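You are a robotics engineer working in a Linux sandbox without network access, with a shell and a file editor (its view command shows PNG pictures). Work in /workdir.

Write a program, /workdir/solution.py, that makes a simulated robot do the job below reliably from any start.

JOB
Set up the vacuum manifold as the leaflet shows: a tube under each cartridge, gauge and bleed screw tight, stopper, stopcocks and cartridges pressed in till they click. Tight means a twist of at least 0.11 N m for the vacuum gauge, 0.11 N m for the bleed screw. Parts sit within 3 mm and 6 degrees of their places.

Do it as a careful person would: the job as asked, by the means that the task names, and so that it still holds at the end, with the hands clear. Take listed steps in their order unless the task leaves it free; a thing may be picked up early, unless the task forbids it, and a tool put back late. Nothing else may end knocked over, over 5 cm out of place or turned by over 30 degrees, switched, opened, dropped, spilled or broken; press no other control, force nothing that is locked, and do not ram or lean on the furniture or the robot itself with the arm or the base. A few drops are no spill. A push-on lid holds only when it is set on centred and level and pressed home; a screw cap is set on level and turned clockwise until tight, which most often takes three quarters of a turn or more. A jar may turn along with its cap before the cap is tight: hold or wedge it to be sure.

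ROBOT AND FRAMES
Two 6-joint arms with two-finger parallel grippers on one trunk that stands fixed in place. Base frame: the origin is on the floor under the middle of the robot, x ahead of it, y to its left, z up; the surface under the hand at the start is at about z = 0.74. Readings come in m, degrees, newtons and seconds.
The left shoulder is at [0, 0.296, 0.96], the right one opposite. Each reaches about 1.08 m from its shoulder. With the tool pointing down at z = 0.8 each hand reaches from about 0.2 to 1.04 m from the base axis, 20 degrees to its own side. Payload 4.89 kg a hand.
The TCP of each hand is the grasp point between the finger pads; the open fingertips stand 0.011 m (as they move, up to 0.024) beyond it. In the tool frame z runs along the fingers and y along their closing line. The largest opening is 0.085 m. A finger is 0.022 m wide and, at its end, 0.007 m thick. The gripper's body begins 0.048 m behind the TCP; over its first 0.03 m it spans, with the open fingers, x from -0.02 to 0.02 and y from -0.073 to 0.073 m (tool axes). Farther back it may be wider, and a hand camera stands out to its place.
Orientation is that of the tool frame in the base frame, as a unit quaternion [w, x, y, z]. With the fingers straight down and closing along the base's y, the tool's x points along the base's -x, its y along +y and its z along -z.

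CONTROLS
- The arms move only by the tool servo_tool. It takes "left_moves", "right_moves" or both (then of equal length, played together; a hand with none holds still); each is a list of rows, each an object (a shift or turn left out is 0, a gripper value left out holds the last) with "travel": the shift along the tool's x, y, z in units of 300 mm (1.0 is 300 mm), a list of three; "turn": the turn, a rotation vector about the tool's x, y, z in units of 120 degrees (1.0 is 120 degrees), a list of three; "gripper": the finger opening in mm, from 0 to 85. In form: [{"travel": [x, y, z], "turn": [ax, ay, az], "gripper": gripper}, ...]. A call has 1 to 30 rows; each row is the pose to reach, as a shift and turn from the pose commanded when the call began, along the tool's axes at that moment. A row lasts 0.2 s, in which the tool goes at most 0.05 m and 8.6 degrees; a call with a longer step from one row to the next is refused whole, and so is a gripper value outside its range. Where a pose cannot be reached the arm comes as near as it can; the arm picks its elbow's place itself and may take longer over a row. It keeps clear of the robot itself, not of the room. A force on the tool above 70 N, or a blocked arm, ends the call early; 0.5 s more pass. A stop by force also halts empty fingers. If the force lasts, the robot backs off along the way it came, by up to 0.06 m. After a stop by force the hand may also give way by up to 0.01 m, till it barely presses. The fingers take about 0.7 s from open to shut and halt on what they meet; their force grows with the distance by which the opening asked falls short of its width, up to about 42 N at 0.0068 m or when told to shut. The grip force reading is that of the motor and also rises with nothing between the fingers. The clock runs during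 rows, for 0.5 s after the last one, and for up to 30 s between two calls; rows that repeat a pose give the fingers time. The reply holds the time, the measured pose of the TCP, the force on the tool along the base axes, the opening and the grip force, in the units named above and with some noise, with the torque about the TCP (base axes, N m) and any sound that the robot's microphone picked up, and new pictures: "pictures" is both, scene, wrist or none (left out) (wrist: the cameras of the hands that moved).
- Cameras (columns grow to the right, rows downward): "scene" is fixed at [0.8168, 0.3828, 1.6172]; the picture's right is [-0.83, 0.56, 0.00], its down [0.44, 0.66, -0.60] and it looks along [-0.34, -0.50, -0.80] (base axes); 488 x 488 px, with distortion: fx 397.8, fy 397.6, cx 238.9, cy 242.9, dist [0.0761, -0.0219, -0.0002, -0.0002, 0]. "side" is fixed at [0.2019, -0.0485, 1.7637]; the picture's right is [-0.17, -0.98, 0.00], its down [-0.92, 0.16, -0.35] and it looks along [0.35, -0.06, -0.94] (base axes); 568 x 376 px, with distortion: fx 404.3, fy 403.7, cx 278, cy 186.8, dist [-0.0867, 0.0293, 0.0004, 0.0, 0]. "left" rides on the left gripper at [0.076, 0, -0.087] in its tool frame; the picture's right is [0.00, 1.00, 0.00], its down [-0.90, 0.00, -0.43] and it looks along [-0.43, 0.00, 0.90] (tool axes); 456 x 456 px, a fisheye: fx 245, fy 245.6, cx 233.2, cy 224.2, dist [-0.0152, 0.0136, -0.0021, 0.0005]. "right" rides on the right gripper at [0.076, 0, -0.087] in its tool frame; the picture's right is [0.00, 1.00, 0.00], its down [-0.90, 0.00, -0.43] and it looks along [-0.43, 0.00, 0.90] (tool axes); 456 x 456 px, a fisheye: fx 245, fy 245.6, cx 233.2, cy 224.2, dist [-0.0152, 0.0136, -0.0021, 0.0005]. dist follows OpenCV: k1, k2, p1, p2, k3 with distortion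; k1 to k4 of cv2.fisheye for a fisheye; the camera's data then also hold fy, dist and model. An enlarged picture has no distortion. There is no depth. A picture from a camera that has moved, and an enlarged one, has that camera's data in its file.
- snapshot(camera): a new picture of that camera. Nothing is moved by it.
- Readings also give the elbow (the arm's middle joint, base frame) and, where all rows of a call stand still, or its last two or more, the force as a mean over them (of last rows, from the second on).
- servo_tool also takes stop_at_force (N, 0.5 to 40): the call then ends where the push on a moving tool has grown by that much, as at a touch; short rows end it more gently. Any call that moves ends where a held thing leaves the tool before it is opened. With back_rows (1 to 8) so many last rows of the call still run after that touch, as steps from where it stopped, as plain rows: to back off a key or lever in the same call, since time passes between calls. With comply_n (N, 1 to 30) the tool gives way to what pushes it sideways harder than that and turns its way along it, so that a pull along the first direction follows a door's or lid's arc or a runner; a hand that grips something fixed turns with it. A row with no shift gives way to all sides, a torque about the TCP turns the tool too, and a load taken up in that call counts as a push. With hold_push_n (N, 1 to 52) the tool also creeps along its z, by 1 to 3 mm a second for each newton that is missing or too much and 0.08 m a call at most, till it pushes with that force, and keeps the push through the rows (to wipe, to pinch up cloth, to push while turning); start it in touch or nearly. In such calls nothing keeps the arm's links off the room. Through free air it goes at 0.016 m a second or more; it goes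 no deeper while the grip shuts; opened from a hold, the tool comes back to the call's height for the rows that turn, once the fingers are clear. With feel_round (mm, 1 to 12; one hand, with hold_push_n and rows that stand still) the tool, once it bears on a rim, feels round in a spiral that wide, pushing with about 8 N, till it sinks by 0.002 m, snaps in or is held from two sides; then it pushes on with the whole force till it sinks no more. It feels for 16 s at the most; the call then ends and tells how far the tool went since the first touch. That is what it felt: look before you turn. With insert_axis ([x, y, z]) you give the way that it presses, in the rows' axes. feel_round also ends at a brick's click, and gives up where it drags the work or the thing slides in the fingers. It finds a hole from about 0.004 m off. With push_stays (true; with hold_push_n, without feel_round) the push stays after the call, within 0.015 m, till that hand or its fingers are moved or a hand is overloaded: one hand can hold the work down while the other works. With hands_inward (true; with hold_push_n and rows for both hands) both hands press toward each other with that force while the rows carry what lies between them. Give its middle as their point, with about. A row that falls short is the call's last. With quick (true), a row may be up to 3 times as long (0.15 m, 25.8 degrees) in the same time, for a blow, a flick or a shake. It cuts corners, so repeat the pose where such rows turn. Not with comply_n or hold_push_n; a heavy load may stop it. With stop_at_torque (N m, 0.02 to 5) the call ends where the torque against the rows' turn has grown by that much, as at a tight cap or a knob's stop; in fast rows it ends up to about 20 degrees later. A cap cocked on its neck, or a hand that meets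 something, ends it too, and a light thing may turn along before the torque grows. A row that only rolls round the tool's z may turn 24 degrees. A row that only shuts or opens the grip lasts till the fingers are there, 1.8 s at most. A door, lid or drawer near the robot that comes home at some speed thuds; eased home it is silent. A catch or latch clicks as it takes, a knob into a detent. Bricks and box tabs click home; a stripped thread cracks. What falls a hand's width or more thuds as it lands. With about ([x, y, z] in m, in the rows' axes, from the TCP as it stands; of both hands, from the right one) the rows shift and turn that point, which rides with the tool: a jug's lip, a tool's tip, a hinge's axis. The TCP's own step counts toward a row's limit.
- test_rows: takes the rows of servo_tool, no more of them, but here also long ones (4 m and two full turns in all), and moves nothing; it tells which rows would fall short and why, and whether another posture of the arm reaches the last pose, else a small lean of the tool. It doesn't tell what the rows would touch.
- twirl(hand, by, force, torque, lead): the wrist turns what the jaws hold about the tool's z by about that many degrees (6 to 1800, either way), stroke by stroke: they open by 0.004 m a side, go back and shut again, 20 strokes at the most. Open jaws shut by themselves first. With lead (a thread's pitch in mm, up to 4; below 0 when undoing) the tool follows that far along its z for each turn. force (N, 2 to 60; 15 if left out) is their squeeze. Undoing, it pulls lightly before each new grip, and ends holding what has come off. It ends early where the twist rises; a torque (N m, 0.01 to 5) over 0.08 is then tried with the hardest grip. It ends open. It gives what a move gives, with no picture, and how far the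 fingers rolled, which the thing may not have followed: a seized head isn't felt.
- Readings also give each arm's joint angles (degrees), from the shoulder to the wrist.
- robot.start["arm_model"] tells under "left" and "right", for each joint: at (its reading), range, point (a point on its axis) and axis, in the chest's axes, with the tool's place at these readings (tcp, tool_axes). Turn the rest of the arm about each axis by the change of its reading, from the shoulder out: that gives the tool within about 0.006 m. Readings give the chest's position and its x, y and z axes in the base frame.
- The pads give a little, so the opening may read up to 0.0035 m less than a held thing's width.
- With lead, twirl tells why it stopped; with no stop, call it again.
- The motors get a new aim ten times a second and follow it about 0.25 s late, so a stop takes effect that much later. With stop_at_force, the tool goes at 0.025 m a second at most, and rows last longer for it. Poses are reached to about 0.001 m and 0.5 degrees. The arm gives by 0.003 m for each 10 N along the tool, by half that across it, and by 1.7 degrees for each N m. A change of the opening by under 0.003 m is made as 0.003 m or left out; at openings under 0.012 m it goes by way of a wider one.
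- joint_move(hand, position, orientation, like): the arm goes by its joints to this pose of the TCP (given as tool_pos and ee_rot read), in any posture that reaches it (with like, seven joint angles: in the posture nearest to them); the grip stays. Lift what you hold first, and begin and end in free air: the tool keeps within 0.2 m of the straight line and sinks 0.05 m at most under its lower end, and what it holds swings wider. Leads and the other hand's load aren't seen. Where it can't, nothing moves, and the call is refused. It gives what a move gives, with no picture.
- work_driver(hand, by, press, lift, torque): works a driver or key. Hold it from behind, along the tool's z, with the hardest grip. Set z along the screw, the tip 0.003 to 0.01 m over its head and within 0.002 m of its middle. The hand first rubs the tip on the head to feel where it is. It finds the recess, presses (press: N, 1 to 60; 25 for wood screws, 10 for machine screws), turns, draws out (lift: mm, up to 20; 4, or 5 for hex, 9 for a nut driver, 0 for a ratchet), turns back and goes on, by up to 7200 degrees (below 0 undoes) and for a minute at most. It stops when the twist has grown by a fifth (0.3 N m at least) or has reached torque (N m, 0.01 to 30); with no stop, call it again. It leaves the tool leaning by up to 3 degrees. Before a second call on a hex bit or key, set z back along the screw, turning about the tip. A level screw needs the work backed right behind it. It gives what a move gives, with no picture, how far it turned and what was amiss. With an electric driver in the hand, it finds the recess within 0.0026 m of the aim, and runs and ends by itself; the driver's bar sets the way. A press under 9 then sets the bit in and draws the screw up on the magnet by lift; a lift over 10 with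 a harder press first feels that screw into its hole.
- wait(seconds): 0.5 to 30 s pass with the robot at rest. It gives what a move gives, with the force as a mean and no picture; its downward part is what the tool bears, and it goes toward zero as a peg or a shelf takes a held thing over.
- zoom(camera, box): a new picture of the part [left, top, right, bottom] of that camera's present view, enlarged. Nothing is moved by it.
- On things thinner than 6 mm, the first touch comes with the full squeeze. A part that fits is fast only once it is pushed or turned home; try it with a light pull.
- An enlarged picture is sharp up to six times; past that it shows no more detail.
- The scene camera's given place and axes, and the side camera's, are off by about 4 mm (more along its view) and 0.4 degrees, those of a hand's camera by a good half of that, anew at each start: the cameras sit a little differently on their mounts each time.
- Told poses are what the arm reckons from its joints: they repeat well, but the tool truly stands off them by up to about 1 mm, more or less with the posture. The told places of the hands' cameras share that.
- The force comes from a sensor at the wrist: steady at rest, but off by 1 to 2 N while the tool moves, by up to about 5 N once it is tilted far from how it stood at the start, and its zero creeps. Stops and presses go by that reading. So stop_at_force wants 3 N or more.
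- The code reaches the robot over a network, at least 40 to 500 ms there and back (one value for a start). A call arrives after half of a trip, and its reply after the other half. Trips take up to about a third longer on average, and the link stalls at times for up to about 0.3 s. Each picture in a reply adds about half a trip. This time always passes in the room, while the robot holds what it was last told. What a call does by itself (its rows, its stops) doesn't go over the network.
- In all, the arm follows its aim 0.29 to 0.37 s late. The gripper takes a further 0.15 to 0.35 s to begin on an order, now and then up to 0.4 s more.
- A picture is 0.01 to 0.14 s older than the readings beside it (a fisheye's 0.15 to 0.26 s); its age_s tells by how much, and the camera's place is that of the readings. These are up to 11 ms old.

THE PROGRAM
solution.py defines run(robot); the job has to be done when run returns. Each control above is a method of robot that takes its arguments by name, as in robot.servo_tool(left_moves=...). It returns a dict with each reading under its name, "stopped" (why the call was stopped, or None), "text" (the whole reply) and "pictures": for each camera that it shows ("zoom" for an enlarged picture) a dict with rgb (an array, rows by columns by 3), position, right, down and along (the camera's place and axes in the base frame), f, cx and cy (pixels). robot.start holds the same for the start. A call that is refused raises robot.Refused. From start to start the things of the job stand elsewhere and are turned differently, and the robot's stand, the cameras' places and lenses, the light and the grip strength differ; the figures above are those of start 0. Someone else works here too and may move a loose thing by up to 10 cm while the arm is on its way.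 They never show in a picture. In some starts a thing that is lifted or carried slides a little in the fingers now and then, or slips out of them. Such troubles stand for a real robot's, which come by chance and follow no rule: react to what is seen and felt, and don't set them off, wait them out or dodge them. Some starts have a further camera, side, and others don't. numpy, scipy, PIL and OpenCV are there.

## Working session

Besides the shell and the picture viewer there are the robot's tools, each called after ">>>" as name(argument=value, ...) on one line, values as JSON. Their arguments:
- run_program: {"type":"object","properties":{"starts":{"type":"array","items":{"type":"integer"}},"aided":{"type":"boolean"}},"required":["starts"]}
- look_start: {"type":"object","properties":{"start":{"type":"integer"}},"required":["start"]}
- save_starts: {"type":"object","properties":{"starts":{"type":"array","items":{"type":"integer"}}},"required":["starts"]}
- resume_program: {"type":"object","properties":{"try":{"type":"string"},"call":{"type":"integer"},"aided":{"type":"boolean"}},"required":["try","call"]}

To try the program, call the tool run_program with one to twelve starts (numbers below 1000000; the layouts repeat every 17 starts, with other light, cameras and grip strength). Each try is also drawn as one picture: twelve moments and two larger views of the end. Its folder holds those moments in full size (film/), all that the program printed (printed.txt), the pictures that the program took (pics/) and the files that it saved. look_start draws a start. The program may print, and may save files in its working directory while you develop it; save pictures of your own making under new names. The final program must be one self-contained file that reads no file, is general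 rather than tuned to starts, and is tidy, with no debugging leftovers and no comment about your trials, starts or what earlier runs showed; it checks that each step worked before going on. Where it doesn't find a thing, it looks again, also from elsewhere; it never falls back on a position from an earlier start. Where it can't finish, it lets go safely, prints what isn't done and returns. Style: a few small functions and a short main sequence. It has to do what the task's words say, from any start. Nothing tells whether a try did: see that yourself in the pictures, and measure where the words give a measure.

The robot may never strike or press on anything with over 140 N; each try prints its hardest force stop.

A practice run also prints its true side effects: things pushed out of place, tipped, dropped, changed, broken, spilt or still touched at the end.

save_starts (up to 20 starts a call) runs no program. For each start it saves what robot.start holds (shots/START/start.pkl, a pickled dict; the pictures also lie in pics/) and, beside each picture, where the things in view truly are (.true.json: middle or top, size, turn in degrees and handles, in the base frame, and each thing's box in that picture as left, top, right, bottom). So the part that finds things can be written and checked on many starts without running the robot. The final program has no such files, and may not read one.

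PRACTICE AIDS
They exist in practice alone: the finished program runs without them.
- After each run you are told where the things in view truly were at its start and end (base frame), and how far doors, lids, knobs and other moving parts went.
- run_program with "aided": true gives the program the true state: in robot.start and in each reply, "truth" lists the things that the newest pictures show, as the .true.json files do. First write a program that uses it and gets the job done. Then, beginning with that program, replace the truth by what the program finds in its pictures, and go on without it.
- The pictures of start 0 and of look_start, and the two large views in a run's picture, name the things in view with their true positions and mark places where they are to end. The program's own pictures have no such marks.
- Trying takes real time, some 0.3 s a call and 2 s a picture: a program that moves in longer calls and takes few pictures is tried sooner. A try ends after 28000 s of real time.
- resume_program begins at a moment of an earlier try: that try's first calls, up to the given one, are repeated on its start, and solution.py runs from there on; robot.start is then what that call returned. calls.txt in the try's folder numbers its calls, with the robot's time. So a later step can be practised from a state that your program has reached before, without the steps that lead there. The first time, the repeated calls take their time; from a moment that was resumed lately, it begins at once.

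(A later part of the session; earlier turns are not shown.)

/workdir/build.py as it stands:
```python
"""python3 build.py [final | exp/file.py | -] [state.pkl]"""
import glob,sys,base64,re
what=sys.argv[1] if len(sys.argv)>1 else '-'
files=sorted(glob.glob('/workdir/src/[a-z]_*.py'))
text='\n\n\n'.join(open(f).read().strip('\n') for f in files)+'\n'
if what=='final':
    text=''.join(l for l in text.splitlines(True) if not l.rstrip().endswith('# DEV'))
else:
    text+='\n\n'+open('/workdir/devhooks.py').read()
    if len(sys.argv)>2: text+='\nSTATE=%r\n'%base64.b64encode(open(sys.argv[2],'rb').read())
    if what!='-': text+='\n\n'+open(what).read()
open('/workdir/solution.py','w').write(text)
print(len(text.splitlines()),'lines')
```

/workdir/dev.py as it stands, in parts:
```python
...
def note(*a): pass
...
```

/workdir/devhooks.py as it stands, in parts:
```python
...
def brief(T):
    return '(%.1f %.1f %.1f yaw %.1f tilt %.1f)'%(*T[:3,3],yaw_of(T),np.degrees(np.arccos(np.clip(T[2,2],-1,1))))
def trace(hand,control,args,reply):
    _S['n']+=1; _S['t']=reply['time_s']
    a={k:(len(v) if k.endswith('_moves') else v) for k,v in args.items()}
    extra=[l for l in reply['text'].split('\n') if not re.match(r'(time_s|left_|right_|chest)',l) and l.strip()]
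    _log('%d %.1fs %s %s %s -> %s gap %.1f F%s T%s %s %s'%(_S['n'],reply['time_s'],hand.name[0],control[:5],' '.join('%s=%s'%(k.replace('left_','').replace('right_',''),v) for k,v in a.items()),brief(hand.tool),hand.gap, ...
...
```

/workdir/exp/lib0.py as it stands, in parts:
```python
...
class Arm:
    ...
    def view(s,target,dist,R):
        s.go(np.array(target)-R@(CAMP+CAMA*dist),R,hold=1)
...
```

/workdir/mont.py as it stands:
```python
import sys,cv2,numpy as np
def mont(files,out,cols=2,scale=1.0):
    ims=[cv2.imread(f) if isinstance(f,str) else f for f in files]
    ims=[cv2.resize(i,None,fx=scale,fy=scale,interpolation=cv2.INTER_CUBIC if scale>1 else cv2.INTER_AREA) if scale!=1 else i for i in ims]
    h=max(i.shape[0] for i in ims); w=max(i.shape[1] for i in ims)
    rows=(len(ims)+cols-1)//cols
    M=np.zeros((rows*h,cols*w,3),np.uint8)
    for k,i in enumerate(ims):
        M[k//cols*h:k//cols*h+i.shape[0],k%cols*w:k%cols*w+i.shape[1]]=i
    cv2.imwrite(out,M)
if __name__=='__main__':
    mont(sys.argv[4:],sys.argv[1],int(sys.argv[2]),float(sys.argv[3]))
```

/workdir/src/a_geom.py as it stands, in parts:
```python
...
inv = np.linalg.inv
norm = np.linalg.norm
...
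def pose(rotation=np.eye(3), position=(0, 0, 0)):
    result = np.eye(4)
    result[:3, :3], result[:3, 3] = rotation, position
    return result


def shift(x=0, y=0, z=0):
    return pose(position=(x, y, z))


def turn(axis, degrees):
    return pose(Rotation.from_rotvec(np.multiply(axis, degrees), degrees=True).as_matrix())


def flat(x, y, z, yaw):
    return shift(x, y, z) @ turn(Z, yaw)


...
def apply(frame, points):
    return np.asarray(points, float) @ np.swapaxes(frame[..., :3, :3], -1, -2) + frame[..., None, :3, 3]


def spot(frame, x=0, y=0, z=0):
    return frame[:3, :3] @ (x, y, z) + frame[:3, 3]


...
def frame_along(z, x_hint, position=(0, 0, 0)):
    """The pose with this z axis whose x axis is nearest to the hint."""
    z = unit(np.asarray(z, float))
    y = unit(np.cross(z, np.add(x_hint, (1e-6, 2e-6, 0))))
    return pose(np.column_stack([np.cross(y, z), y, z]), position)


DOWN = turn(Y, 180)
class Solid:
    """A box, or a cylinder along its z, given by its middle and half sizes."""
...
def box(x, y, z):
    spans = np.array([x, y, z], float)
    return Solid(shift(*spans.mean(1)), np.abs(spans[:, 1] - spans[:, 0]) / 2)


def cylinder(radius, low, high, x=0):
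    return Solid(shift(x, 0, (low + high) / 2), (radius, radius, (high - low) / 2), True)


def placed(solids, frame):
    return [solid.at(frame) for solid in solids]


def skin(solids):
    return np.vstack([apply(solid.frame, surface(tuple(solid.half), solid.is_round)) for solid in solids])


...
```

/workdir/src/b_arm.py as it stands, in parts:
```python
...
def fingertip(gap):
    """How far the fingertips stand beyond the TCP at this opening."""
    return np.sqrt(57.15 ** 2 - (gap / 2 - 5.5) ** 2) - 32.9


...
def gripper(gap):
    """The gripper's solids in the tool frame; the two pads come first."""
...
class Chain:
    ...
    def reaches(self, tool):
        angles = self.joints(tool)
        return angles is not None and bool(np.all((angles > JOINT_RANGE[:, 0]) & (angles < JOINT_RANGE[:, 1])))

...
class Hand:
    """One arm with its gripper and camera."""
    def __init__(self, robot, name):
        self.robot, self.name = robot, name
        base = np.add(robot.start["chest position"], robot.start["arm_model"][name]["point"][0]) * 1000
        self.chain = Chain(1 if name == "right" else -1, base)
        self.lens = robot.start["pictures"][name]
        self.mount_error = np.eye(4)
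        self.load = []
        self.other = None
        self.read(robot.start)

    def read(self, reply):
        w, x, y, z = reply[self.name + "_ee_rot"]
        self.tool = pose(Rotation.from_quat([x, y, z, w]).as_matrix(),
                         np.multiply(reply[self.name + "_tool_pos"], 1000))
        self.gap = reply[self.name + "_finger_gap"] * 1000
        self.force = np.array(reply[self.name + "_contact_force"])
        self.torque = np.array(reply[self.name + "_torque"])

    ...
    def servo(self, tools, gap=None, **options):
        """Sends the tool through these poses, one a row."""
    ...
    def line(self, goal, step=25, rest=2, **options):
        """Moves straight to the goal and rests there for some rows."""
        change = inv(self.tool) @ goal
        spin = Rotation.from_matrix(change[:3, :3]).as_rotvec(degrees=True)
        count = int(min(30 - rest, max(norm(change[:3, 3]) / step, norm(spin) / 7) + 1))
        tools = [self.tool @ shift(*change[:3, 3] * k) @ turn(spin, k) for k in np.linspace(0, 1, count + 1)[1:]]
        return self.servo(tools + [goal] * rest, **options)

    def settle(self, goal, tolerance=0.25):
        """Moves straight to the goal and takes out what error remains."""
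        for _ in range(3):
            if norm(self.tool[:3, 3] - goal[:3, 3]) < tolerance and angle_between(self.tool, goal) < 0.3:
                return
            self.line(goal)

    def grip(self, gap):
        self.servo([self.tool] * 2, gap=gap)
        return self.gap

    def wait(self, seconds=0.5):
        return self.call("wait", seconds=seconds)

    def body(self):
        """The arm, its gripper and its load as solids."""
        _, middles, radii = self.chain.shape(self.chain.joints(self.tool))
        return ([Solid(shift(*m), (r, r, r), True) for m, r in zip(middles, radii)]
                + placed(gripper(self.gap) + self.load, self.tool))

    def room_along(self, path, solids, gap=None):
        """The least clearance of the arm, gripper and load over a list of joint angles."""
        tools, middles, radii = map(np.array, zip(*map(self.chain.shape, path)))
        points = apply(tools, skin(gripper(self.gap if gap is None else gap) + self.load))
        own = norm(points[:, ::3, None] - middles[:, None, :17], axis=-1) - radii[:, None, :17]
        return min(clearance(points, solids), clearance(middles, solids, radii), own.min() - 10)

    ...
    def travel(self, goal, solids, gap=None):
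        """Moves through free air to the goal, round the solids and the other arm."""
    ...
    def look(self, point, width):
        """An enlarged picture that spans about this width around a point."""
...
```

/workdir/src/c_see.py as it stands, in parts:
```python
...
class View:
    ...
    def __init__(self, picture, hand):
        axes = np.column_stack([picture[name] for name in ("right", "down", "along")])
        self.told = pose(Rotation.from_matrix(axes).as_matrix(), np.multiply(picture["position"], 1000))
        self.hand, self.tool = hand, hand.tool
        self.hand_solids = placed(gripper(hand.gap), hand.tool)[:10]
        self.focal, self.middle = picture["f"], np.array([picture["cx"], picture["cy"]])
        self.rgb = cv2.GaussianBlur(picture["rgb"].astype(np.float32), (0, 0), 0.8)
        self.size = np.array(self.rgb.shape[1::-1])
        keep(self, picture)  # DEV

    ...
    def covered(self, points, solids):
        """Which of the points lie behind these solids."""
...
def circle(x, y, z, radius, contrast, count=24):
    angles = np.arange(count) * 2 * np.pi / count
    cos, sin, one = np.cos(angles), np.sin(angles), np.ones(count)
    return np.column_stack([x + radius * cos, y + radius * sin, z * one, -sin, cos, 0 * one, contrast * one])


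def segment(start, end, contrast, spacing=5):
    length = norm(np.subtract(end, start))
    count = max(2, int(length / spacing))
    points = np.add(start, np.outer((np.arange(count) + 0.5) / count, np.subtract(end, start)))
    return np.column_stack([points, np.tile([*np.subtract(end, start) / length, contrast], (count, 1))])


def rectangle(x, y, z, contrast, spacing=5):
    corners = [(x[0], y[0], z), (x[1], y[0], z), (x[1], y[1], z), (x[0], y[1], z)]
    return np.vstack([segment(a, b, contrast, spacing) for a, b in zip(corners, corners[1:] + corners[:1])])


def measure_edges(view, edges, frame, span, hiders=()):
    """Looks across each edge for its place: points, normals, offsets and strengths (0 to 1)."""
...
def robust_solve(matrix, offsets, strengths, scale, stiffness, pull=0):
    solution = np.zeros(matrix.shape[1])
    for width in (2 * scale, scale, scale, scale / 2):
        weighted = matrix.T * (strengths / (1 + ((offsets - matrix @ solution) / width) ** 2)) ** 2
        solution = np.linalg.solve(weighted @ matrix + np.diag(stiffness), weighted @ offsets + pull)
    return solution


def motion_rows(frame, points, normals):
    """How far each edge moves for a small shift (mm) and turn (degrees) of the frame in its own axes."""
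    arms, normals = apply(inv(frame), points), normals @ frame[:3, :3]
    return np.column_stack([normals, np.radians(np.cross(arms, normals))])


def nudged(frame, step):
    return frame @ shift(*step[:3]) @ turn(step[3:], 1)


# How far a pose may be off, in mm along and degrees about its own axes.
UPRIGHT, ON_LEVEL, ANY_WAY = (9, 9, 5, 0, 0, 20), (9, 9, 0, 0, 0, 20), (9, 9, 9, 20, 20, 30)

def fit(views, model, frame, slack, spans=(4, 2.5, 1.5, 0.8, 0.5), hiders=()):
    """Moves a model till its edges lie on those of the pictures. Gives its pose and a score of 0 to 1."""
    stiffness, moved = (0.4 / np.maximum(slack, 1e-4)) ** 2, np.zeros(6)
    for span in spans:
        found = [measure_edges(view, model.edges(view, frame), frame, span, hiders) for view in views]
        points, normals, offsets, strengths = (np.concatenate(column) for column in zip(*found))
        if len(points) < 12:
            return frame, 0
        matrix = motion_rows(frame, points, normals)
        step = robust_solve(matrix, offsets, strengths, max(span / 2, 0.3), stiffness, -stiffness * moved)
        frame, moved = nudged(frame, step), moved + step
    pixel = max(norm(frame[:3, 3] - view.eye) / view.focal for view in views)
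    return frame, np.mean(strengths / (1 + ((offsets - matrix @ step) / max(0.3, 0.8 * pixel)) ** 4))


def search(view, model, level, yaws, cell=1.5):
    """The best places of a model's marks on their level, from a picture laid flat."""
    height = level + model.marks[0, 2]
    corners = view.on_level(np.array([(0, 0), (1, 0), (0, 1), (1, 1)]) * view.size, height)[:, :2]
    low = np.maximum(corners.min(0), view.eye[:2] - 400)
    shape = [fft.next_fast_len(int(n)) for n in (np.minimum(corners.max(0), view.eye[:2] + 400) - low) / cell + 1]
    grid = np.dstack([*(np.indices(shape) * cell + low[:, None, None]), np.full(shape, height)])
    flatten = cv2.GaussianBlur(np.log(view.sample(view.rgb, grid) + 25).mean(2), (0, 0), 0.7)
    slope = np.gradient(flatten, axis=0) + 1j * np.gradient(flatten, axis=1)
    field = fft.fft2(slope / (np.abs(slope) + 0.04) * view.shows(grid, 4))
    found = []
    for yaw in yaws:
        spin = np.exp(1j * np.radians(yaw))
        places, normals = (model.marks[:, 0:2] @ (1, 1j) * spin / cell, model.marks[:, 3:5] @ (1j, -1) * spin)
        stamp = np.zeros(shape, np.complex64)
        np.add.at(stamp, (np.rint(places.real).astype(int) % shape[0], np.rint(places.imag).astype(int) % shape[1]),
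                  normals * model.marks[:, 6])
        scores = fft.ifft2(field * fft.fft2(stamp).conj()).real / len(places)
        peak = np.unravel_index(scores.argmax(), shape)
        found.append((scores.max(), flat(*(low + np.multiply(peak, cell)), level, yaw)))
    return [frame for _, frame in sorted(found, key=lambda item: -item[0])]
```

View /workdir/v/a.png

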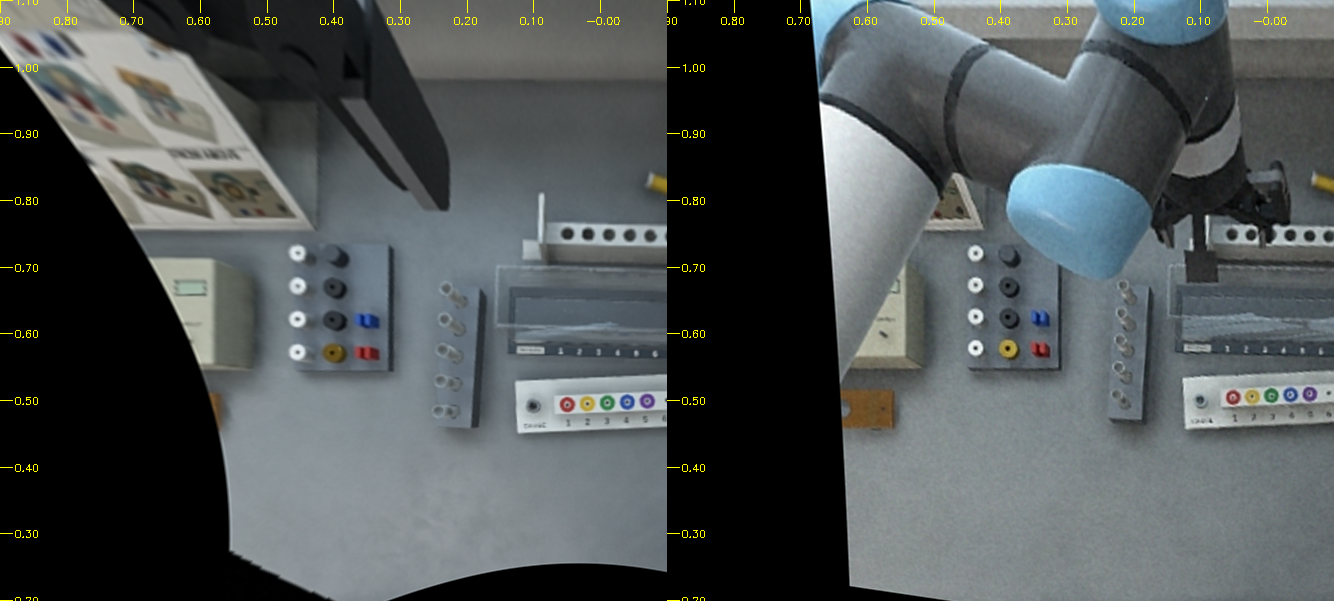

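```bash
cd /workdir && python3 - <<'EOF'
s=open('src/c_see.py').read()
a=s.index("def fit("); b=s.index("def search(")
s=s[:a]+'''def fit(views, model, frame, slack, spans=(4, 2.5, 1.5, 0.8, 0.5), hiders=(), axes=None):
    """Moves a model till its edges lie on those of the pictures. Gives its pose and a score of 0 to 1."""
    axes = frame if axes is None else axes
    offset = inv(axes) @ frame
    stiffness, moved = (0.4 / np.maximum(slack, 1e-4)) ** 2, np.zeros(6)
    for span in spans:
        found = [measure_edges(view, model.edges(view, frame), frame, span, hiders) for view in views]
        points, normals, offsets, strengths = (np.concatenate(column) for column in zip(*found))
        if len(points) < 12:
            return frame, 0
        matrix = motion_rows(axes, points, normals)
        step = robust_solve(matrix, offsets, strengths, max(span / 2, 0.3), stiffness, -stiffness * moved)
        axes, moved = nudged(axes, step), moved + step
        frame = axes @ offset
    pixel = max(norm(frame[:3, 3] - view.eye) / view.focal for view in views)
    return frame, np.mean(strengths / (1 + ((offsets - matrix @ step) / max(0.3, 0.8 * pixel)) ** 4))


'''+s[b:]
s=s.replace("# How far a pose may be off, in mm along and degrees about its own axes.","# How far a pose may be off, in mm along its axes and degrees about them.")
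open('src/c_see.py','w').write(s)

s=open('src/b_arm.py').read()
s=s.replace("""        self.load = []
        self.other = None
        self.read(robot.start)
""","""        self.thing, self.held, self.other = None, None, None
        self.read(robot.start)

    @property
    def load(self):
        return placed(self.thing.solids, self.held) if self.thing else []
""")
s=s.replace('''        return ([Solid(shift(*m), (r, r, r), True) for m, r in zip(middles, radii)]
                + placed(gripper(self.gap) + self.load, self.tool))
''','''        return ([Solid(shift(*m), (r, r, r), True) for m, r in zip(middles, radii)]
                + placed(gripper(round(self.gap)) + self.load, self.tool))
''')
s=s.replace("points = apply(tools, skin(gripper(self.gap if gap is None else gap) + self.load))","points = apply(tools, skin(gripper(round(self.gap if gap is None else gap)) + self.load))")
s=s.replace("own = norm(points[:, ::3, None] - middles[:, None, :17], axis=-1)","own = norm(points[:, ::7, None] - middles[:, None, :17], axis=-1)")
open('src/b_arm.py','w').write(s)
s=open('src/c_see.py').read()
s=s.replace("placed(gripper(hand.gap), hand.tool)[:10]","placed(gripper(round(hand.gap)), hand.tool)[:10]")
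open('src/c_see.py','w').write(s)
EOF
cat > src/d_models.py <<'EOF'
# ---------------------------------------------------------------- the things
# Large things have x along their row of holes (gauge end first), y away from the printed numbers
# and their origin in the middle of their underside. Small parts have z along their axis and their
# origin at the tip of their stem.

PORTS = np.arange(-70, 71, 28)
TUBE_SEATS = np.arange(-76, 77, 38)
BOSS = 119
RACK_SEAT, LID_SEAT = shift(z=7), shift(z=92)
HUES = {"red": 0, "yellow": 45, "green": 135, "blue": 222, "purple": 272}

# A grasp is the tool's pose in a thing's frame, the width gripped and the opening to come with.
Grasp = namedtuple("Grasp", "pose width opening")


def from_above(tip, width, opening, yaws, leans=(0,)):
    """Grasps with the fingertips at this point; at yaw 0 they close along the thing's y."""
    return [Grasp(flat(*tip, yaw) @ DOWN @ turn(Y, lean) @ shift(z=-fingertip(width)), width, opening)
            for lean in leans for yaw in yaws]


class Pads:
    """The edges of a hand's own finger pads, by which its camera is calibrated."""

    def edges(self, view, frame):
        tip, lines = fingertip(view.hand.gap), []
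        for side in (1, -1):
            y = side * view.hand.gap / 2
            lines += [segment((11, y + 1.75 * side, tip - 35), (11, y + 1.75 * side, tip - 4), -side, 1),
                      segment((11, y + 6.85 * side, tip - 35), (11, y + 6.85 * side, tip - 4), side, 1),
                      segment((10.4, y + 0.5 * side, tip - 1), (10.4, y + 6 * side, tip - 1), side, 0.4),
                      segment((-11, y, tip - 28), (-11, y, tip - 5), side, 1),
                      segment((-7, y, tip), (7, y, tip), side, 1)]
        return np.vstack(lines)


class Fixture:
    """A large thing: its solids, its marks (edges on one level, to search by) and further edges."""

    def __init__(self, name, solids, marks, more=(), tops=()):
        self.name, self.solids, self.tops = name, solids, tops
        self.marks = np.vstack(marks)
        self.outline = np.vstack([self.marks, *more])
        self.middle = np.array([0, 0, self.marks[0, 2]])

    def edges(self, view, frame):
        return self.outline[~view.covered(apply(frame, self.outline[:, :3]), placed(self.solids, frame))]


def tube_row(seats):
    """The tube stand with tubes in these seats."""
    return Fixture("tube stand", [box((-99, 99), (-25, 25), (0, 32))],
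                   [circle(x, 0, 79, 8, 1) for x in seats] + [circle(x, 0, 79, 6.5, -1, 12) for x in seats])


LID = Fixture(
    "lid",
    [box((-145, 145), (-38, 38), (0, 13.5)), box((-88, 88), (-13, 13), (13.5, 29.8)),
     cylinder(10, 13.5, 25.8, -BOSS), cylinder(10, 13.5, 25.8, BOSS)],
    [circle(x, 0, 30, 10.9, -1, 32) for x in PORTS[:5]] + [circle(x, 0, 30, 4.35, 1, 8) for x in PORTS[:5]],
    [circle(PORTS[5], 0, 28.9, 2.3, -1, 12), rectangle((-145, 145), (-38, 38), 13.1, 1, 8)],
    from_above((0, 0, 16.5), 26, 46, (0, 180), (0, 15, -15)))
RACK = Fixture(
    "rack",
    [box((-98, 98), (-14, 14), (4, 45)), box((-138, 138), (-14, 14), (0, 4)),
     box((-104, -98), (-31, 31), (0, 76)), box((98, 104), (-31, 31), (0, 76))],
    [circle(x, 0, 45, 8.7, -1) for x in PORTS] + [rectangle((-90, 90), (-14, 14), 45, 1, 8)[np.r_[:22, 25:47]]],
    [], [grasp for x in (-101, 101) for grasp in from_above((x, 0, 53), 6, 26, (90, -90), (0, 15, -15))])
TANK = Fixture(
    "tank",
    [box((-149, 149), (-50, 50), (0, 4))],
    [rectangle((-149, 149), (-50, 50), 4, -1), rectangle((-136, -95), (-49, -39), 4, 1, 2)]
    + [segment((x - 2, -40, 4), (x - 2, -48, 4), 1, 2) for x in PORTS]
    + [segment((x + 2, -48, 4), (x + 2, -40, 4), 1, 2) for x in PORTS])
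TANK_WALLS = [box((-145, 145), (-38, -34), (4, 97)), box((-145, 145), (34, 38), (4, 97)),
              box((-145, -141), (-38, 38), (4, 97)), box((141, 145), (-38, 38), (4, 97)),
              box((145, 170), (-7, 7), (10, 40))]
PLATE = Fixture(
    "parts plate",
    [box((-96, 96), (-68, 68), (0, 12))],
    [circle(x, y, 12, 3, -1, 10) for x in np.arange(-2, 3) * 39.2 for y in (47, 0)]
    + [circle(-78.4, -47, 12, 3, -1, 10), circle(0, -47, 12, 5.5, -1, 12), circle(78.4, -47, 12, 5.5, -1, 12)])


def surroundings(plate):
    """The walls, the window sill, the leaflets and the other kit, which stand round the parts plate."""
    leaflets = [box((0, 10), y, (0, 312)).at(shift(x) @ turn(Y, 30.5)) for x, y in ((134, (-271, 149)), (119, (730, 1150)))]
    return placed([box((-900, 700), (-400, -278), (0, 1500)), box((350, 700), (-400, 1600), (0, 1500)),
                   box((272, 400), (191, 1600), (160, 208)), box((-95, 100), (612, 760), (0, 65)),
                   box((-190, 100), (815, 1200), (0, 130)), *leaflets], shift(*plate[:3, 3]))


class Part:
    """A small part made of sections (radius, low, high, paint) and perhaps a fin.

    seat is its place on the lid. tops are the grasps by which it is put there; holds are the
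    stretches (low, high, width, offset) by which it can be picked up from the side.
    """

    def __init__(self, name, sections, seat, tops, holds, fin=None):
        self.name, self.sections, self.seat, self.tops, self.holds, self.fin = name, sections, seat, tops, holds, fin
        self.solids = [cylinder(*section[:3]) for section in sections] + ([fin] if fin else [])
        self.paints = [section[3] for section in sections] + [sections[-1][3]] * bool(fin)
        self.length = sections[-1][2]
        self.middle = np.array([0, 0, self.length / 2])
        self.rims = np.vstack([circle(0, 0, z, radius - 0.2, 0, int(4 * radius + 8))
                               for radius, low, high, _ in sections for z in (low + 0.15, high - 0.15)])

    def edges(self, view, frame):
        eye = spot(inv(frame), *view.eye)
        lines = [self.rims]
        for radius, low, high, _ in self.sections:
            spread = np.arccos(min(1, radius / np.hypot(eye[0], eye[1])))
            for angle in np.arctan2(eye[1], eye[0]) + np.array([spread, -spread]):
                x, y = radius * np.cos(angle), radius * np.sin(angle)
                if high - low > 3 and spread > 0.5:
                    lines.append(segment((x, y, low + 1), (x, y, high - 1), 0, 1.2))
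        if self.fin:
            (x, y, z), (dx, dy, dz) = self.fin.frame[:3, 3], self.fin.half - 0.2
            for side in (y - dy, y + dy):
                corners = [(x - dx, side, z - dz), (x + dx, side, z - dz), (x + dx, side, z + dz), (x - dx, side, z + dz)]
                lines += [segment(a, b, 0, 1) for a, b in zip(corners, corners[1:])]
        lines = np.vstack(lines)
        return lines[~view.covered(apply(frame, lines[:, :3]), placed(self.solids, frame))]


ROUND = range(0, 360, 15)
STEM = (2.15, 0, 9)
GAUGE = Part("gauge", [(4.5, 0, 10, "yellow"), (7.5, 10, 19, "yellow"), (20, 19, 39.5, "steel"), (18.3, 39.5, 40, "white")],
             shift(-BOSS, 0, 16), from_above((0, 0, 24), 40, 56, ROUND) + from_above((0, 0, 31), 40, 56, ROUND),
             [(10, 19, 15, 0), (19, 40, 40, 0)])
BLEED = Part("bleed screw", [(4.5, 0, 10, "yellow"), (7.5, 10, 16, "yellow"), (13.5, 16, 30, "yellow")],
             shift(BOSS, 0, 16), from_above((0, 0, 18), 27, 42, ROUND) + from_above((0, 0, 23), 27, 42, ROUND),
             [(0, 10, 9, 0), (10, 16, 15, 0)])
STOPPER = Part("stopper", [(*STEM, "black"), (6.5, 9, 26, "black")], shift(PORTS[5], 0, 21),
               from_above((0, 0, 14), 13, 25, ROUND) + from_above((0, 0, 19), 13, 25, ROUND),
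               [(0, 9, 4.3, 0), (9, 26, 13, 0)])
STOPCOCKS = [Part(f"{colour} stopcock", [(*STEM, "white"), (6.5, 9, 35, colour)], flat(x, 0, 21, -90),
                  from_above((3.5, 0, 17), 20, 32, (90, -90)) + from_above((0, 0, 29), 13, 25, ROUND),
                  [(0, 9, 4.3, 0), (12, 28, 20, 3.5)], box((6, 13.5), (-2, 2), (12, 28)))
             for colour, x in zip(HUES, PORTS)]
CARTRIDGES = [Part(f"{colour} cartridge", [(*STEM, "white"), (7.75, 9, 27, "white"), (7.75, 27, 68.5, colour),
                                           (7.75, 68.5, 71, "white"), (10.5, 71, 73, "white")],
                   shift(x, 0, 47), from_above((0, 0, 31.5), 15.5, 31, ROUND), [(9, 68, 15.5, 0), (0, 9, 4.3, 0)])
              for colour, x in zip(HUES, PORTS)]
PARTS = [GAUGE, BLEED, STOPPER, *STOPCOCKS, *CARTRIDGES]
EOF
cat > exp/e6.py <<'EOF'
def run(robot):
    L,R=Hand(robot,'left'),Hand(robot,'right'); L.other,R.other=R,L
    T={t['name']:t for t in robot.start['truth']}
    pickle.dump(robot.start['truth'],open('truth.pkl','wb'))
    at=lambda n:flat(*np.multiply(T[n]['centre'][:2],1000),740,T[n]['yaw'])
    tank=at('manifold tank')@shift(-10); rack=at('collection rack'); lid=at('manifold lid')
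    tubes=[np.multiply(t['centre'],1000) for t in robot.start['truth'] if 'tube' in t['name']]
    room=surroundings(flat(636,-307,740,0))+[box((-150,150),(-50,50),(0,100)).at(tank),box((0,1500),(-900,900),(600,740))]
    park={L:shift(430,330,1050)@DOWN,R:shift(430,-330,1050)@DOWN}
    for h in (L,R):
        h.travel(park[h],room,gap=50); h.wait(.5)
        v=h.look(spot(h.tool,0,0,5),80); v.hand_solids=[]
        f,sc=fit([v],Pads(),h.tool,(9,9,9,0,0,0),(4,3,2,1.2,.8,.5,.4))
        h.mount_error=shift(*v.told[:3,:3].T@(h.tool[:3,3]-f[:3,3])); note('mount',h.mount_error[:3,3],sc)
        h.grip(85)
    def see(h,p,d,spin,dist,w):
        g=shift(*p)@frame_along(d,-X)@turn(Z,spin)@turn(Y,10)@shift(-76+dist*np.sin(np.radians(10)),0,87-dist*np.cos(np.radians(10)))
        try: h.travel(g,room); h.wait(.5); h.look(p,w)
        except Trouble as e: note(e)
    for d in ((0,0,-1),(.5,0,-1),(-.3,0,-1),(0,-.5,-1),(1,0,-1)): see(L,spot(tank,0,0,50),d,0,340,340)
    for d in ((0,0,-1),(.6,0,-1),(0,-.6,-1)): see(L,spot(tank,-125,0,80),d,0,220,140)
    see(L,spot(lid,-125,0,5),(1,-.3,-.6),0,300,100)
    # rack by its gauge-end plate
    g=RACK.tops[0]
    for g in RACK.tops[:2]:
        if L.chain.reaches(rack@g.pose) and (rack@g.pose)[0,0]<0: break
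    L.travel(rack@g.pose@shift(z=-60),room,gap=26); L.wait(.5)
    rack,sc=fit([L.look(spot(rack,0,0,45),220)],RACK,rack,UPRIGHT); note('rack',brief(rack),sc)
    L.line(rack@g.pose@shift(z=-30)); L.line(rack@g.pose,step=5,stop_at_force=8); L.grip(0); L.wait(.5)
    L.line(shift(z=130)@L.tool,step=15); L.wait(1)
    held=inv(g.pose); v=L.look(spot(L.tool@held,0,0,45),220)
    f,sc=fit([v],RACK,L.tool@held,ANY_WAY); note('held',brief(f),sc,(inv(L.tool@held)@f)[:3,3]); held=inv(L.tool)@f
    L.line(tank@shift(z=112)@inv(held)); L.wait(1); v=L.look(spot(L.tool@held,0,0,45),220)
    f,sc=fit([v],RACK,L.tool@held,ANY_WAY); note('held',brief(f),sc,(inv(L.tool@held)@f)[:3,3]); held=inv(L.tool)@f
    L.settle(tank@shift(z=112)@inv(held))
    L.line(tank@shift(z=20)@inv(held),step=5,stop_at_force=6); L.line(tank@shift(z=0)@inv(held),step=1.5,stop_at_force=5); L.wait(.5)
    note('rack down',brief(inv(tank)@L.tool@held)); L.grip(22); L.line(shift(z=70)@L.tool)
    see(L,spot(tank,0,0,52),(0,0,-1),0,260,300)
    rack,sc=fit([L.look(spot(tank,0,0,52),200)],RACK,tank@RACK_SEAT,UPRIGHT); note('rack in tank',brief(inv(tank)@rack),sc)
    # a tube
    t=shift(*tubes[0][:2],744)
    L.travel(t@shift(z=60+60)@DOWN@shift(z=-24),room,gap=30); L.wait(.5); L.look(spot(t,z=60),90)
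    L.line(t@shift(z=55)@DOWN@shift(z=-24),step=5,stop_at_force=8); L.grip(0); L.line(shift(z=130)@L.tool,step=15); L.wait(.5); L.look(spot(L.tool,z=40),90)
    see(R,spot(L.tool,z=50),(0.2,1,-.3),0,260,110)
    R.travel(park[R],room)
    g=rack@shift(PORTS[0],0,0)@shift(z=55)@turn(Z,0)@DOWN@shift(z=-24)
    L.line(shift(z=130)@g); L.line(shift(z=55)@g,step=5,stop_at_force=6); L.settle(shift(z=55)@g); L.look(spot(rack,PORTS[0],0,45),70)
    L.line(g,step=2,stop_at_force=5); L.wait(.5); note('tube foot',spot(inv(rack),*spot(L.tool,z=24+55)))
    L.grip(24); L.line(shift(z=70)@L.tool); L.look(spot(rack,PORTS[0],0,60),120)
    # lid
    g=LID.tops[0]
    L.travel(lid@g.pose@shift(z=-60),room,gap=46); L.wait(.5)
    lid,sc=fit([L.look(spot(lid,0,0,30),160)],LID,lid,UPRIGHT); note('lid',brief(lid),sc)
    L.line(lid@g.pose@shift(z=-25)); L.line(lid@g.pose,step=4,stop_at_force=8); L.grip(0); L.wait(.5)
    L.line(shift(z=115)@L.tool,step=15); L.wait(1); held=inv(g.pose)
    f,sc=fit([L.look(spot(L.tool@held,-30,0,30),130)],LID,L.tool@held,ANY_WAY); note('held',brief(f),sc,(inv(L.tool@held)@f)[:3,3]); held=inv(L.tool)@f
    see(R,spot(f,120,0,0),(0.5,1,-.05),0,260,110); R.travel(park[R],room)
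    L.line(tank@shift(0,-140,115)@inv(held)); L.wait(.5); L.look(spot(tank,0,0,40),340)
    L.line(tank@shift(z=112)@inv(held)); L.settle(tank@shift(z=112)@inv(held))
    L.line(tank@shift(z=85)@inv(held),step=1.5,stop_at_force=6); L.wait(.5); note('lid down',brief(inv(tank)@L.tool@held))
    L.servo([L.tool]*10,hold_push_n=25); L.wait(.5); note('lid pressed',brief(inv(tank)@L.tool@held))
    L.grip(46); L.line(shift(z=70)@L.tool)
    see(L,spot(tank,-125,0,97),(1,-.5,-.5),0,260,120); see(L,spot(tank,0,0,97),(0,0,-1),0,300,320)
    L.travel(park[L],room)
    for p in ((430,-400),(700,-400),(700,-130),(430,-130)): see(R,np.array([*p,740.]),(0.1,-.15,-1),0,400,440)
EOF
python3 build.py exp/e6.py
```

```text
746 lines
```

>>> run_program(starts=[0,4], aided=true)

```text
start 0: the program ran to its end; ended at 171 s after 115 calls; force stops 0; side effects: none; picture: runs/009_start0/film.png
truly, at the start (base frame, m): manifold tank middle [0.616, -0.025, 0.788], turned -92.0 degrees; collection rack middle [0.723, -0.024, 0.778], turned -91.0 degrees; manifold lid middle [0.498, -0.024, 0.755], turned -87.0 degrees; collection tube middle [0.484, 0.203, 0.781], turned -93.0 degrees; collection tube middle [0.522, 0.201, 0.781], turned -93.0 degrees; collection tube middle [0.56, 0.198, 0.781], turned -93.0 degrees; collection tube middle [0.598, 0.196, 0.781], turned -93.0 degrees; collection tube middle [0.636, 0.194, 0.781], turned -93.0 degrees; red stopcock middle [0.752, -0.328, 0.745], turned -109.0 degrees; red cartridge middle [0.448, -0.382, 0.749], turned -104.0 degrees; yellow stopcock middle [0.408, -0.158, 0.745], turned 19.0 degrees; yellow cartridge middle [0.814, -0.105, 0.749], turned -107.0 degrees; green stopcock middle [0.742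, -0.437, 0.745], turned 43.0 degrees; green cartridge middle [0.532, -0.228, 0.749], turned -171.0 degrees; blue stopcock middle [0.576, -0.449, 0.745], turned 83.0 degrees; blue cartridge middle [0.727, -0.219, 0.749], turned 52.0 degrees
truly, at the end (base frame, m): manifold tank middle [0.616, -0.025, 0.788], turned -92.0 degrees; collection rack middle [0.616, -0.014, 0.787], turned -92.0 degrees; manifold lid middle [0.617, -0.014, 0.846], turned -92.0 degrees; collection tube middle [0.619, 0.056, 0.791], turned 174.0 degrees; collection tube middle [0.522, 0.201, 0.781], turned -93.0 degrees; collection tube middle [0.56, 0.198, 0.781], turned -93.0 degrees; collection tube middle [0.598, 0.196, 0.781], turned -93.0 degrees; collection tube middle [0.636, 0.194, 0.781], turned -93.0 degrees; red stopcock middle [0.752, -0.328, 0.745], turned -109.0 degrees; red cartridge middle [0.448, -0.382, 0.749], turned -104.0 degrees; yellow stopcock middle [0.408, -0.158, 0.745], turned 19.0 degrees; yellow cartridge middle [0.814, -0.105, 0.749], turned -107.0 degrees; green stopcock middle [0.742, -0.437, 0.745], turned 43.0 degrees; green cartridge middle [0.532, -0.228, 0.749], turned -171.0 degrees; blue stopcock middle [0.576, -0.449, 0.745], turned 83.0 degrees; blue cartridge middle [0.727, -0.219, 0.749], turned 52.0 degrees

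start 4: the program ran to its end; ended at 192 s after 118 calls; force stops 2, the hardest at 72 N; side effects: none; picture: runs/009_start4/film.png
truly, at the start (base frame, m): manifold tank middle [0.594, -0.022, 0.788], turned -93.0 degrees; collection rack middle [0.735, 0.04, 0.778], turned -86.0 degrees; manifold lid middle [0.472, -0.021, 0.755], turned -89.0 degrees; collection tube middle [0.48, 0.25, 0.781], turned -114.0 degrees; collection tube middle [0.515, 0.235, 0.781], turned -114.0 degrees; collection tube middle [0.55, 0.219, 0.781], turned -114.0 degrees; collection tube middle [0.584, 0.203, 0.781], turned -114.0 degrees; collection tube middle [0.619, 0.188, 0.781], turned -114.0 degrees; red stopcock middle [0.666, -0.434, 0.745], turned -40.0 degrees; red cartridge middle [0.415, -0.422, 0.749], turned 107.0 degrees; yellow stopcock middle [0.375, -0.161, 0.745], turned 169.0 degrees; yellow cartridge middle [0.689, -0.202, 0.749], turned 130.0 degrees; green stopcock middle [0.718, -0.141, 0.745], turned -49.0 degrees; green cartridge middle [0.482, -0.251, 0.749], turned 86.0 degrees; blue stopcock middle [0.5, -0.315, 0.745], turned 95.0 degrees; blue cartridge middle [0.633, -0.229, 0.749], turned -176.0 degrees
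truly, at the end (base frame, m): manifold tank middle [0.593, -0.022, 0.788], turned -93.0 degrees; collection rack middle [0.586, -0.012, 0.855], turned -93.0 degrees; manifold lid middle [0.474, -0.004, 0.755], turned -87.0 degrees; collection tube middle [0.683, 0.0, 0.748], turned -69.0 degrees; collection tube middle [0.515, 0.235, 0.781], turned -114.0 degrees; collection tube middle [0.55, 0.219, 0.781], turned -114.0 degrees; collection tube middle [0.584, 0.203, 0.781], turned -114.0 degrees; collection tube middle [0.619, 0.188, 0.781], turned -114.0 degrees; red stopcock middle [0.666, -0.434, 0.745], turned -40.0 degrees; red cartridge middle [0.415, -0.422, 0.749], turned 107.0 degrees; yellow stopcock middle [0.375, -0.161, 0.745], turned 169.0 degrees; yellow cartridge middle [0.689, -0.202, 0.749], turned 130.0 degrees; green stopcock middle [0.718, -0.141, 0.745], turned -49.0 degrees; green cartridge middle [0.482, -0.251, 0.749], turned 86.0 degrees; blue stopcock middle [0.5, -0.315, 0.745], turned 95.0 degrees; blue cartridge middle [0.633, -0.229, 0.749], turned -176.0 degrees
```

```bash
cd /workdir && python3 - <<'EOF'
s=open('devhooks.py').read()
s=s.replace("if not re.match(r'(time_s|left_|right_|chest)',l)","if not re.match(r'(time_s|left_|right_|chest|left joints allow|right joints allow)',l)")
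open('devhooks.py','w').write(s)
EOF
for s in 0 4; do echo == $s; sed 's/ *\(left\|right\) joints allow.*\]//' runs/009_start$s/log.txt | grep -E '^##|stop_at|hold_push' | cut -c1-250; done; python3 mont.py v/a.png 6 0.62 runs/009_start0/pics/*_zoom.png
```

```text
== 0
## mount [-1.09  0.26  0.52] 0.78
## mount [1.02 0.03 1.95] 0.76
## the left arm has no free way
## the left arm has no free way
## rack (722.9 -23.4 738.2 yaw -91.4 tilt 0.0) 0.89
34 42.9s l servo moves=8 stop_at_force=8 -> (725.3 77.4 815.6 yaw 178.7 tilt 179.6) gap 26.0 F[ 0.5 -0.2  0.3] T[0.04 0.06 0.  ]
## held (722.0 -23.4 867.7 yaw -91.5 tilt 1.3) 0.91 [ 0.59 -1.31 -0.31]
## held (618.6 -14.8 851.2 yaw -91.9 tilt 1.3) 0.91 [ 0.45  1.73 -0.33]
46 62.6s l servo moves=21 stop_at_force=6 -> (619.8 88.1 837.0 yaw 178.2 tilt 179.3) gap 5.9 F[ 1.   0.1 -1. ] T[0.2  0.1  0.04]
47 65.3s l servo moves=16 stop_at_force=5 -> (619.6 87.3 825.1 yaw 178.2 tilt 179.3) gap 5.9 F[ 0.8  0.3 -1.3] T[0.15 0.09 0.02] stopped in row 11 (left hand): the force on the tool changed by as much as was asked; the commanded pose now lies on the 
## rack down (0.5 -0.1 8.5 yaw -0.1 tilt 0.3)
## rack in tank (-1.8 -0.6 7.3 yaw -0.1 tilt 0.0) 0.81
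58 80.6s l servo moves=16 stop_at_force=8 -> (483.7 202.6 822.8 yaw 179.8 tilt 179.7) gap 30.0 F[0.4 0.2 1.3] T[-0.02  0.06  0.01]
## the right arm has no free way
65 95.5s l servo moves=18 stop_at_force=6 -> (618.3 57.1 881.6 yaw 88.1 tilt 179.7) gap 16.0 F[0.8 0.1 0.2] T[0.   0.11 0.01]
70 105.6s l servo moves=30 stop_at_force=5 -> (618.8 56.7 832.4 yaw 88.1 tilt 179.8) gap 16.0 F[1.3 0.5 0.5] T[-0.09  0.16  0.02] stopped in row 28 (left hand): the force on the tool changed by as much as was asked; the commanded pose now lies on the
## tube foot [-70.33   0.48   6.07]
## lid (496.1 -22.7 739.5 yaw -87.5 tilt 0.0) 0.89
79 117.4s l servo moves=9 stop_at_force=8 -> (496.6 -22.2 779.8 yaw 92.6 tilt 179.8) gap 45.9 F[1.1 0.2 1.1] T[-0.03  0.15  0.02]
## held (495.2 -22.8 854.3 yaw -87.6 tilt 0.2) 0.92 [ 0.74 -1.27  0.06]
## the right arm was stopped on its way
94 141.2s l servo moves=21 stop_at_force=6 -> (618.3 -14.6 875.5 yaw 88.1 tilt 179.6) gap 26.0 F[ 0.6  0.7 -2. ] T[-0.04  0.09  0.07] stopped in row 14 (left hand): the force on the tool changed by as much as was asked; the commanded pose now lies on
## lid down (0.1 0.7 95.3 yaw -0.1 tilt 0.2)
96 144.9s l servo moves=10 hold_push_n=25 -> (617.2 -13.9 872.6 yaw 88.4 tilt 179.8) gap 26.0 F[-6.8  6.1 21.4] T[-0.04  0.33  0.22] | stops so far: 1
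## lid pressed (-0.5 -0.6 92.4 yaw 0.2 tilt 0.2)
## the left arm has no free way
== 4
## mount [-0.4   2.04  0.17] 0.79
## mount [ 1.87  0.34 -7.86] 0.80
## the left arm has no free way
## the left arm has no free way
## rack (736.1 40.0 737.1 yaw -85.8 tilt 0.0) 0.81
34 50.3s l servo moves=8 stop_at_force=8 -> (728.8 140.8 814.4 yaw -175.9 tilt 179.6) gap 26.0 F[-0.4  0.2  0.8] T[-0.06 -0.06  0.01]
## held (737.7 40.4 865.8 yaw -85.4 tilt 2.1) 0.86 [ 0.86  2.16 -0.45]
## held (589.4 -11.4 854.1 yaw -93.1 tilt 5.0) 0.73 [-0.41 -5.57  1.93]
46 69.4s l servo moves=21 stop_at_force=6 -> (599.5 90.7 909.4 yaw 176.9 tilt 176.7) gap 6.0 F[-0.5  0.4 -0.7] T[ 0.12 -0.07  0.01] stopped in row 6 (left hand): the force on the tool changed by as much as was asked; the commanded pose now lies on th
47 70.6s l servo moves=30 stop_at_force=5 -> (599.4 90.7 909.5 yaw 176.9 tilt 176.7) gap 6.0 F[-0.3  0.  -1.6] T[ 0.17 -0.04  0.02] stopped in row 2 (left hand): the force on the tool changed by as much as was asked; the commanded pose now lies on th
## rack down (-0.3 0.1 95.1 yaw -0.0 tilt 0.2)
## rack in tank (0.1 1.7 7.0 yaw -0.2 tilt 0.0) 0.04
58 88.1s l servo moves=15 stop_at_force=8 -> (480.2 249.7 823.3 yaw 179.9 tilt 179.9) gap 30.0 F[-0.5  0.2  0.4] T[-0.03 -0.06  0.01]
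68 110.3s l servo moves=18 stop_at_force=6 -> (601.4 56.7 955.3 yaw 86.9 tilt 179.5) gap 15.2 F[-0.5  0.7 -0.4] T[-0.1  -0.06  0.  ] stopped in row 3 (left hand): the force on the tool changed by as much as was asked; the commanded pose now lies on t
73 116.7s l servo moves=30 stop_at_force=5 -> (604.0 57.0 891.9 yaw 87.0 tilt 179.2) gap 14.7 F[-3.4 -0.9  1.6] T[-0.04  0.09  0.04] stopped in row 3 (left hand): the force on the tool changed by as much as was asked; the commanded pose now lies on t
## tube foot [-68.87   4.87  65.88]
## lid (472.3 -22.5 739.2 yaw -88.8 tilt 0.0) 0.87
82 131.0s l servo moves=9 stop_at_force=8 -> (472.6 -22.5 779.5 yaw 91.0 tilt 179.5) gap 45.5 F[-0.2  0.3  0.7] T[-0.05 -0.04  0.01] | stops so far: 1, the hardest at 72 N
## held (471.5 -22.1 853.9 yaw -88.8 tilt 0.7) 0.90 [-0.21 -0.33  0.05]
## the right arm was stopped on its way
97 156.3s l servo moves=25 stop_at_force=6 -> (597.3 -12.7 899.9 yaw 86.8 tilt 179.0) gap 26.7 F[-2.7 -0.2  1.4] T[-0.11 -0.2   0.02] stopped in row 4 (left hand): the force on the tool changed by as much as was asked; the commanded pose now lies on 
## lid down (0.8 2.2 119.6 yaw 0.0 tilt 2.0)
99 160.4s l servo moves=10 hold_push_n=25 -> (598.6 -12.9 898.7 yaw 86.8 tilt 177.1) gap 26.7 F[-3.2  1.7 20.4] T[ 0.07 -0.87 -0.01] | stops so far: 3, the hardest at 72 N
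## lid pressed (0.6 5.8 118.5 yaw 0.0 tilt 3.9)
## the left arm has no free way
```

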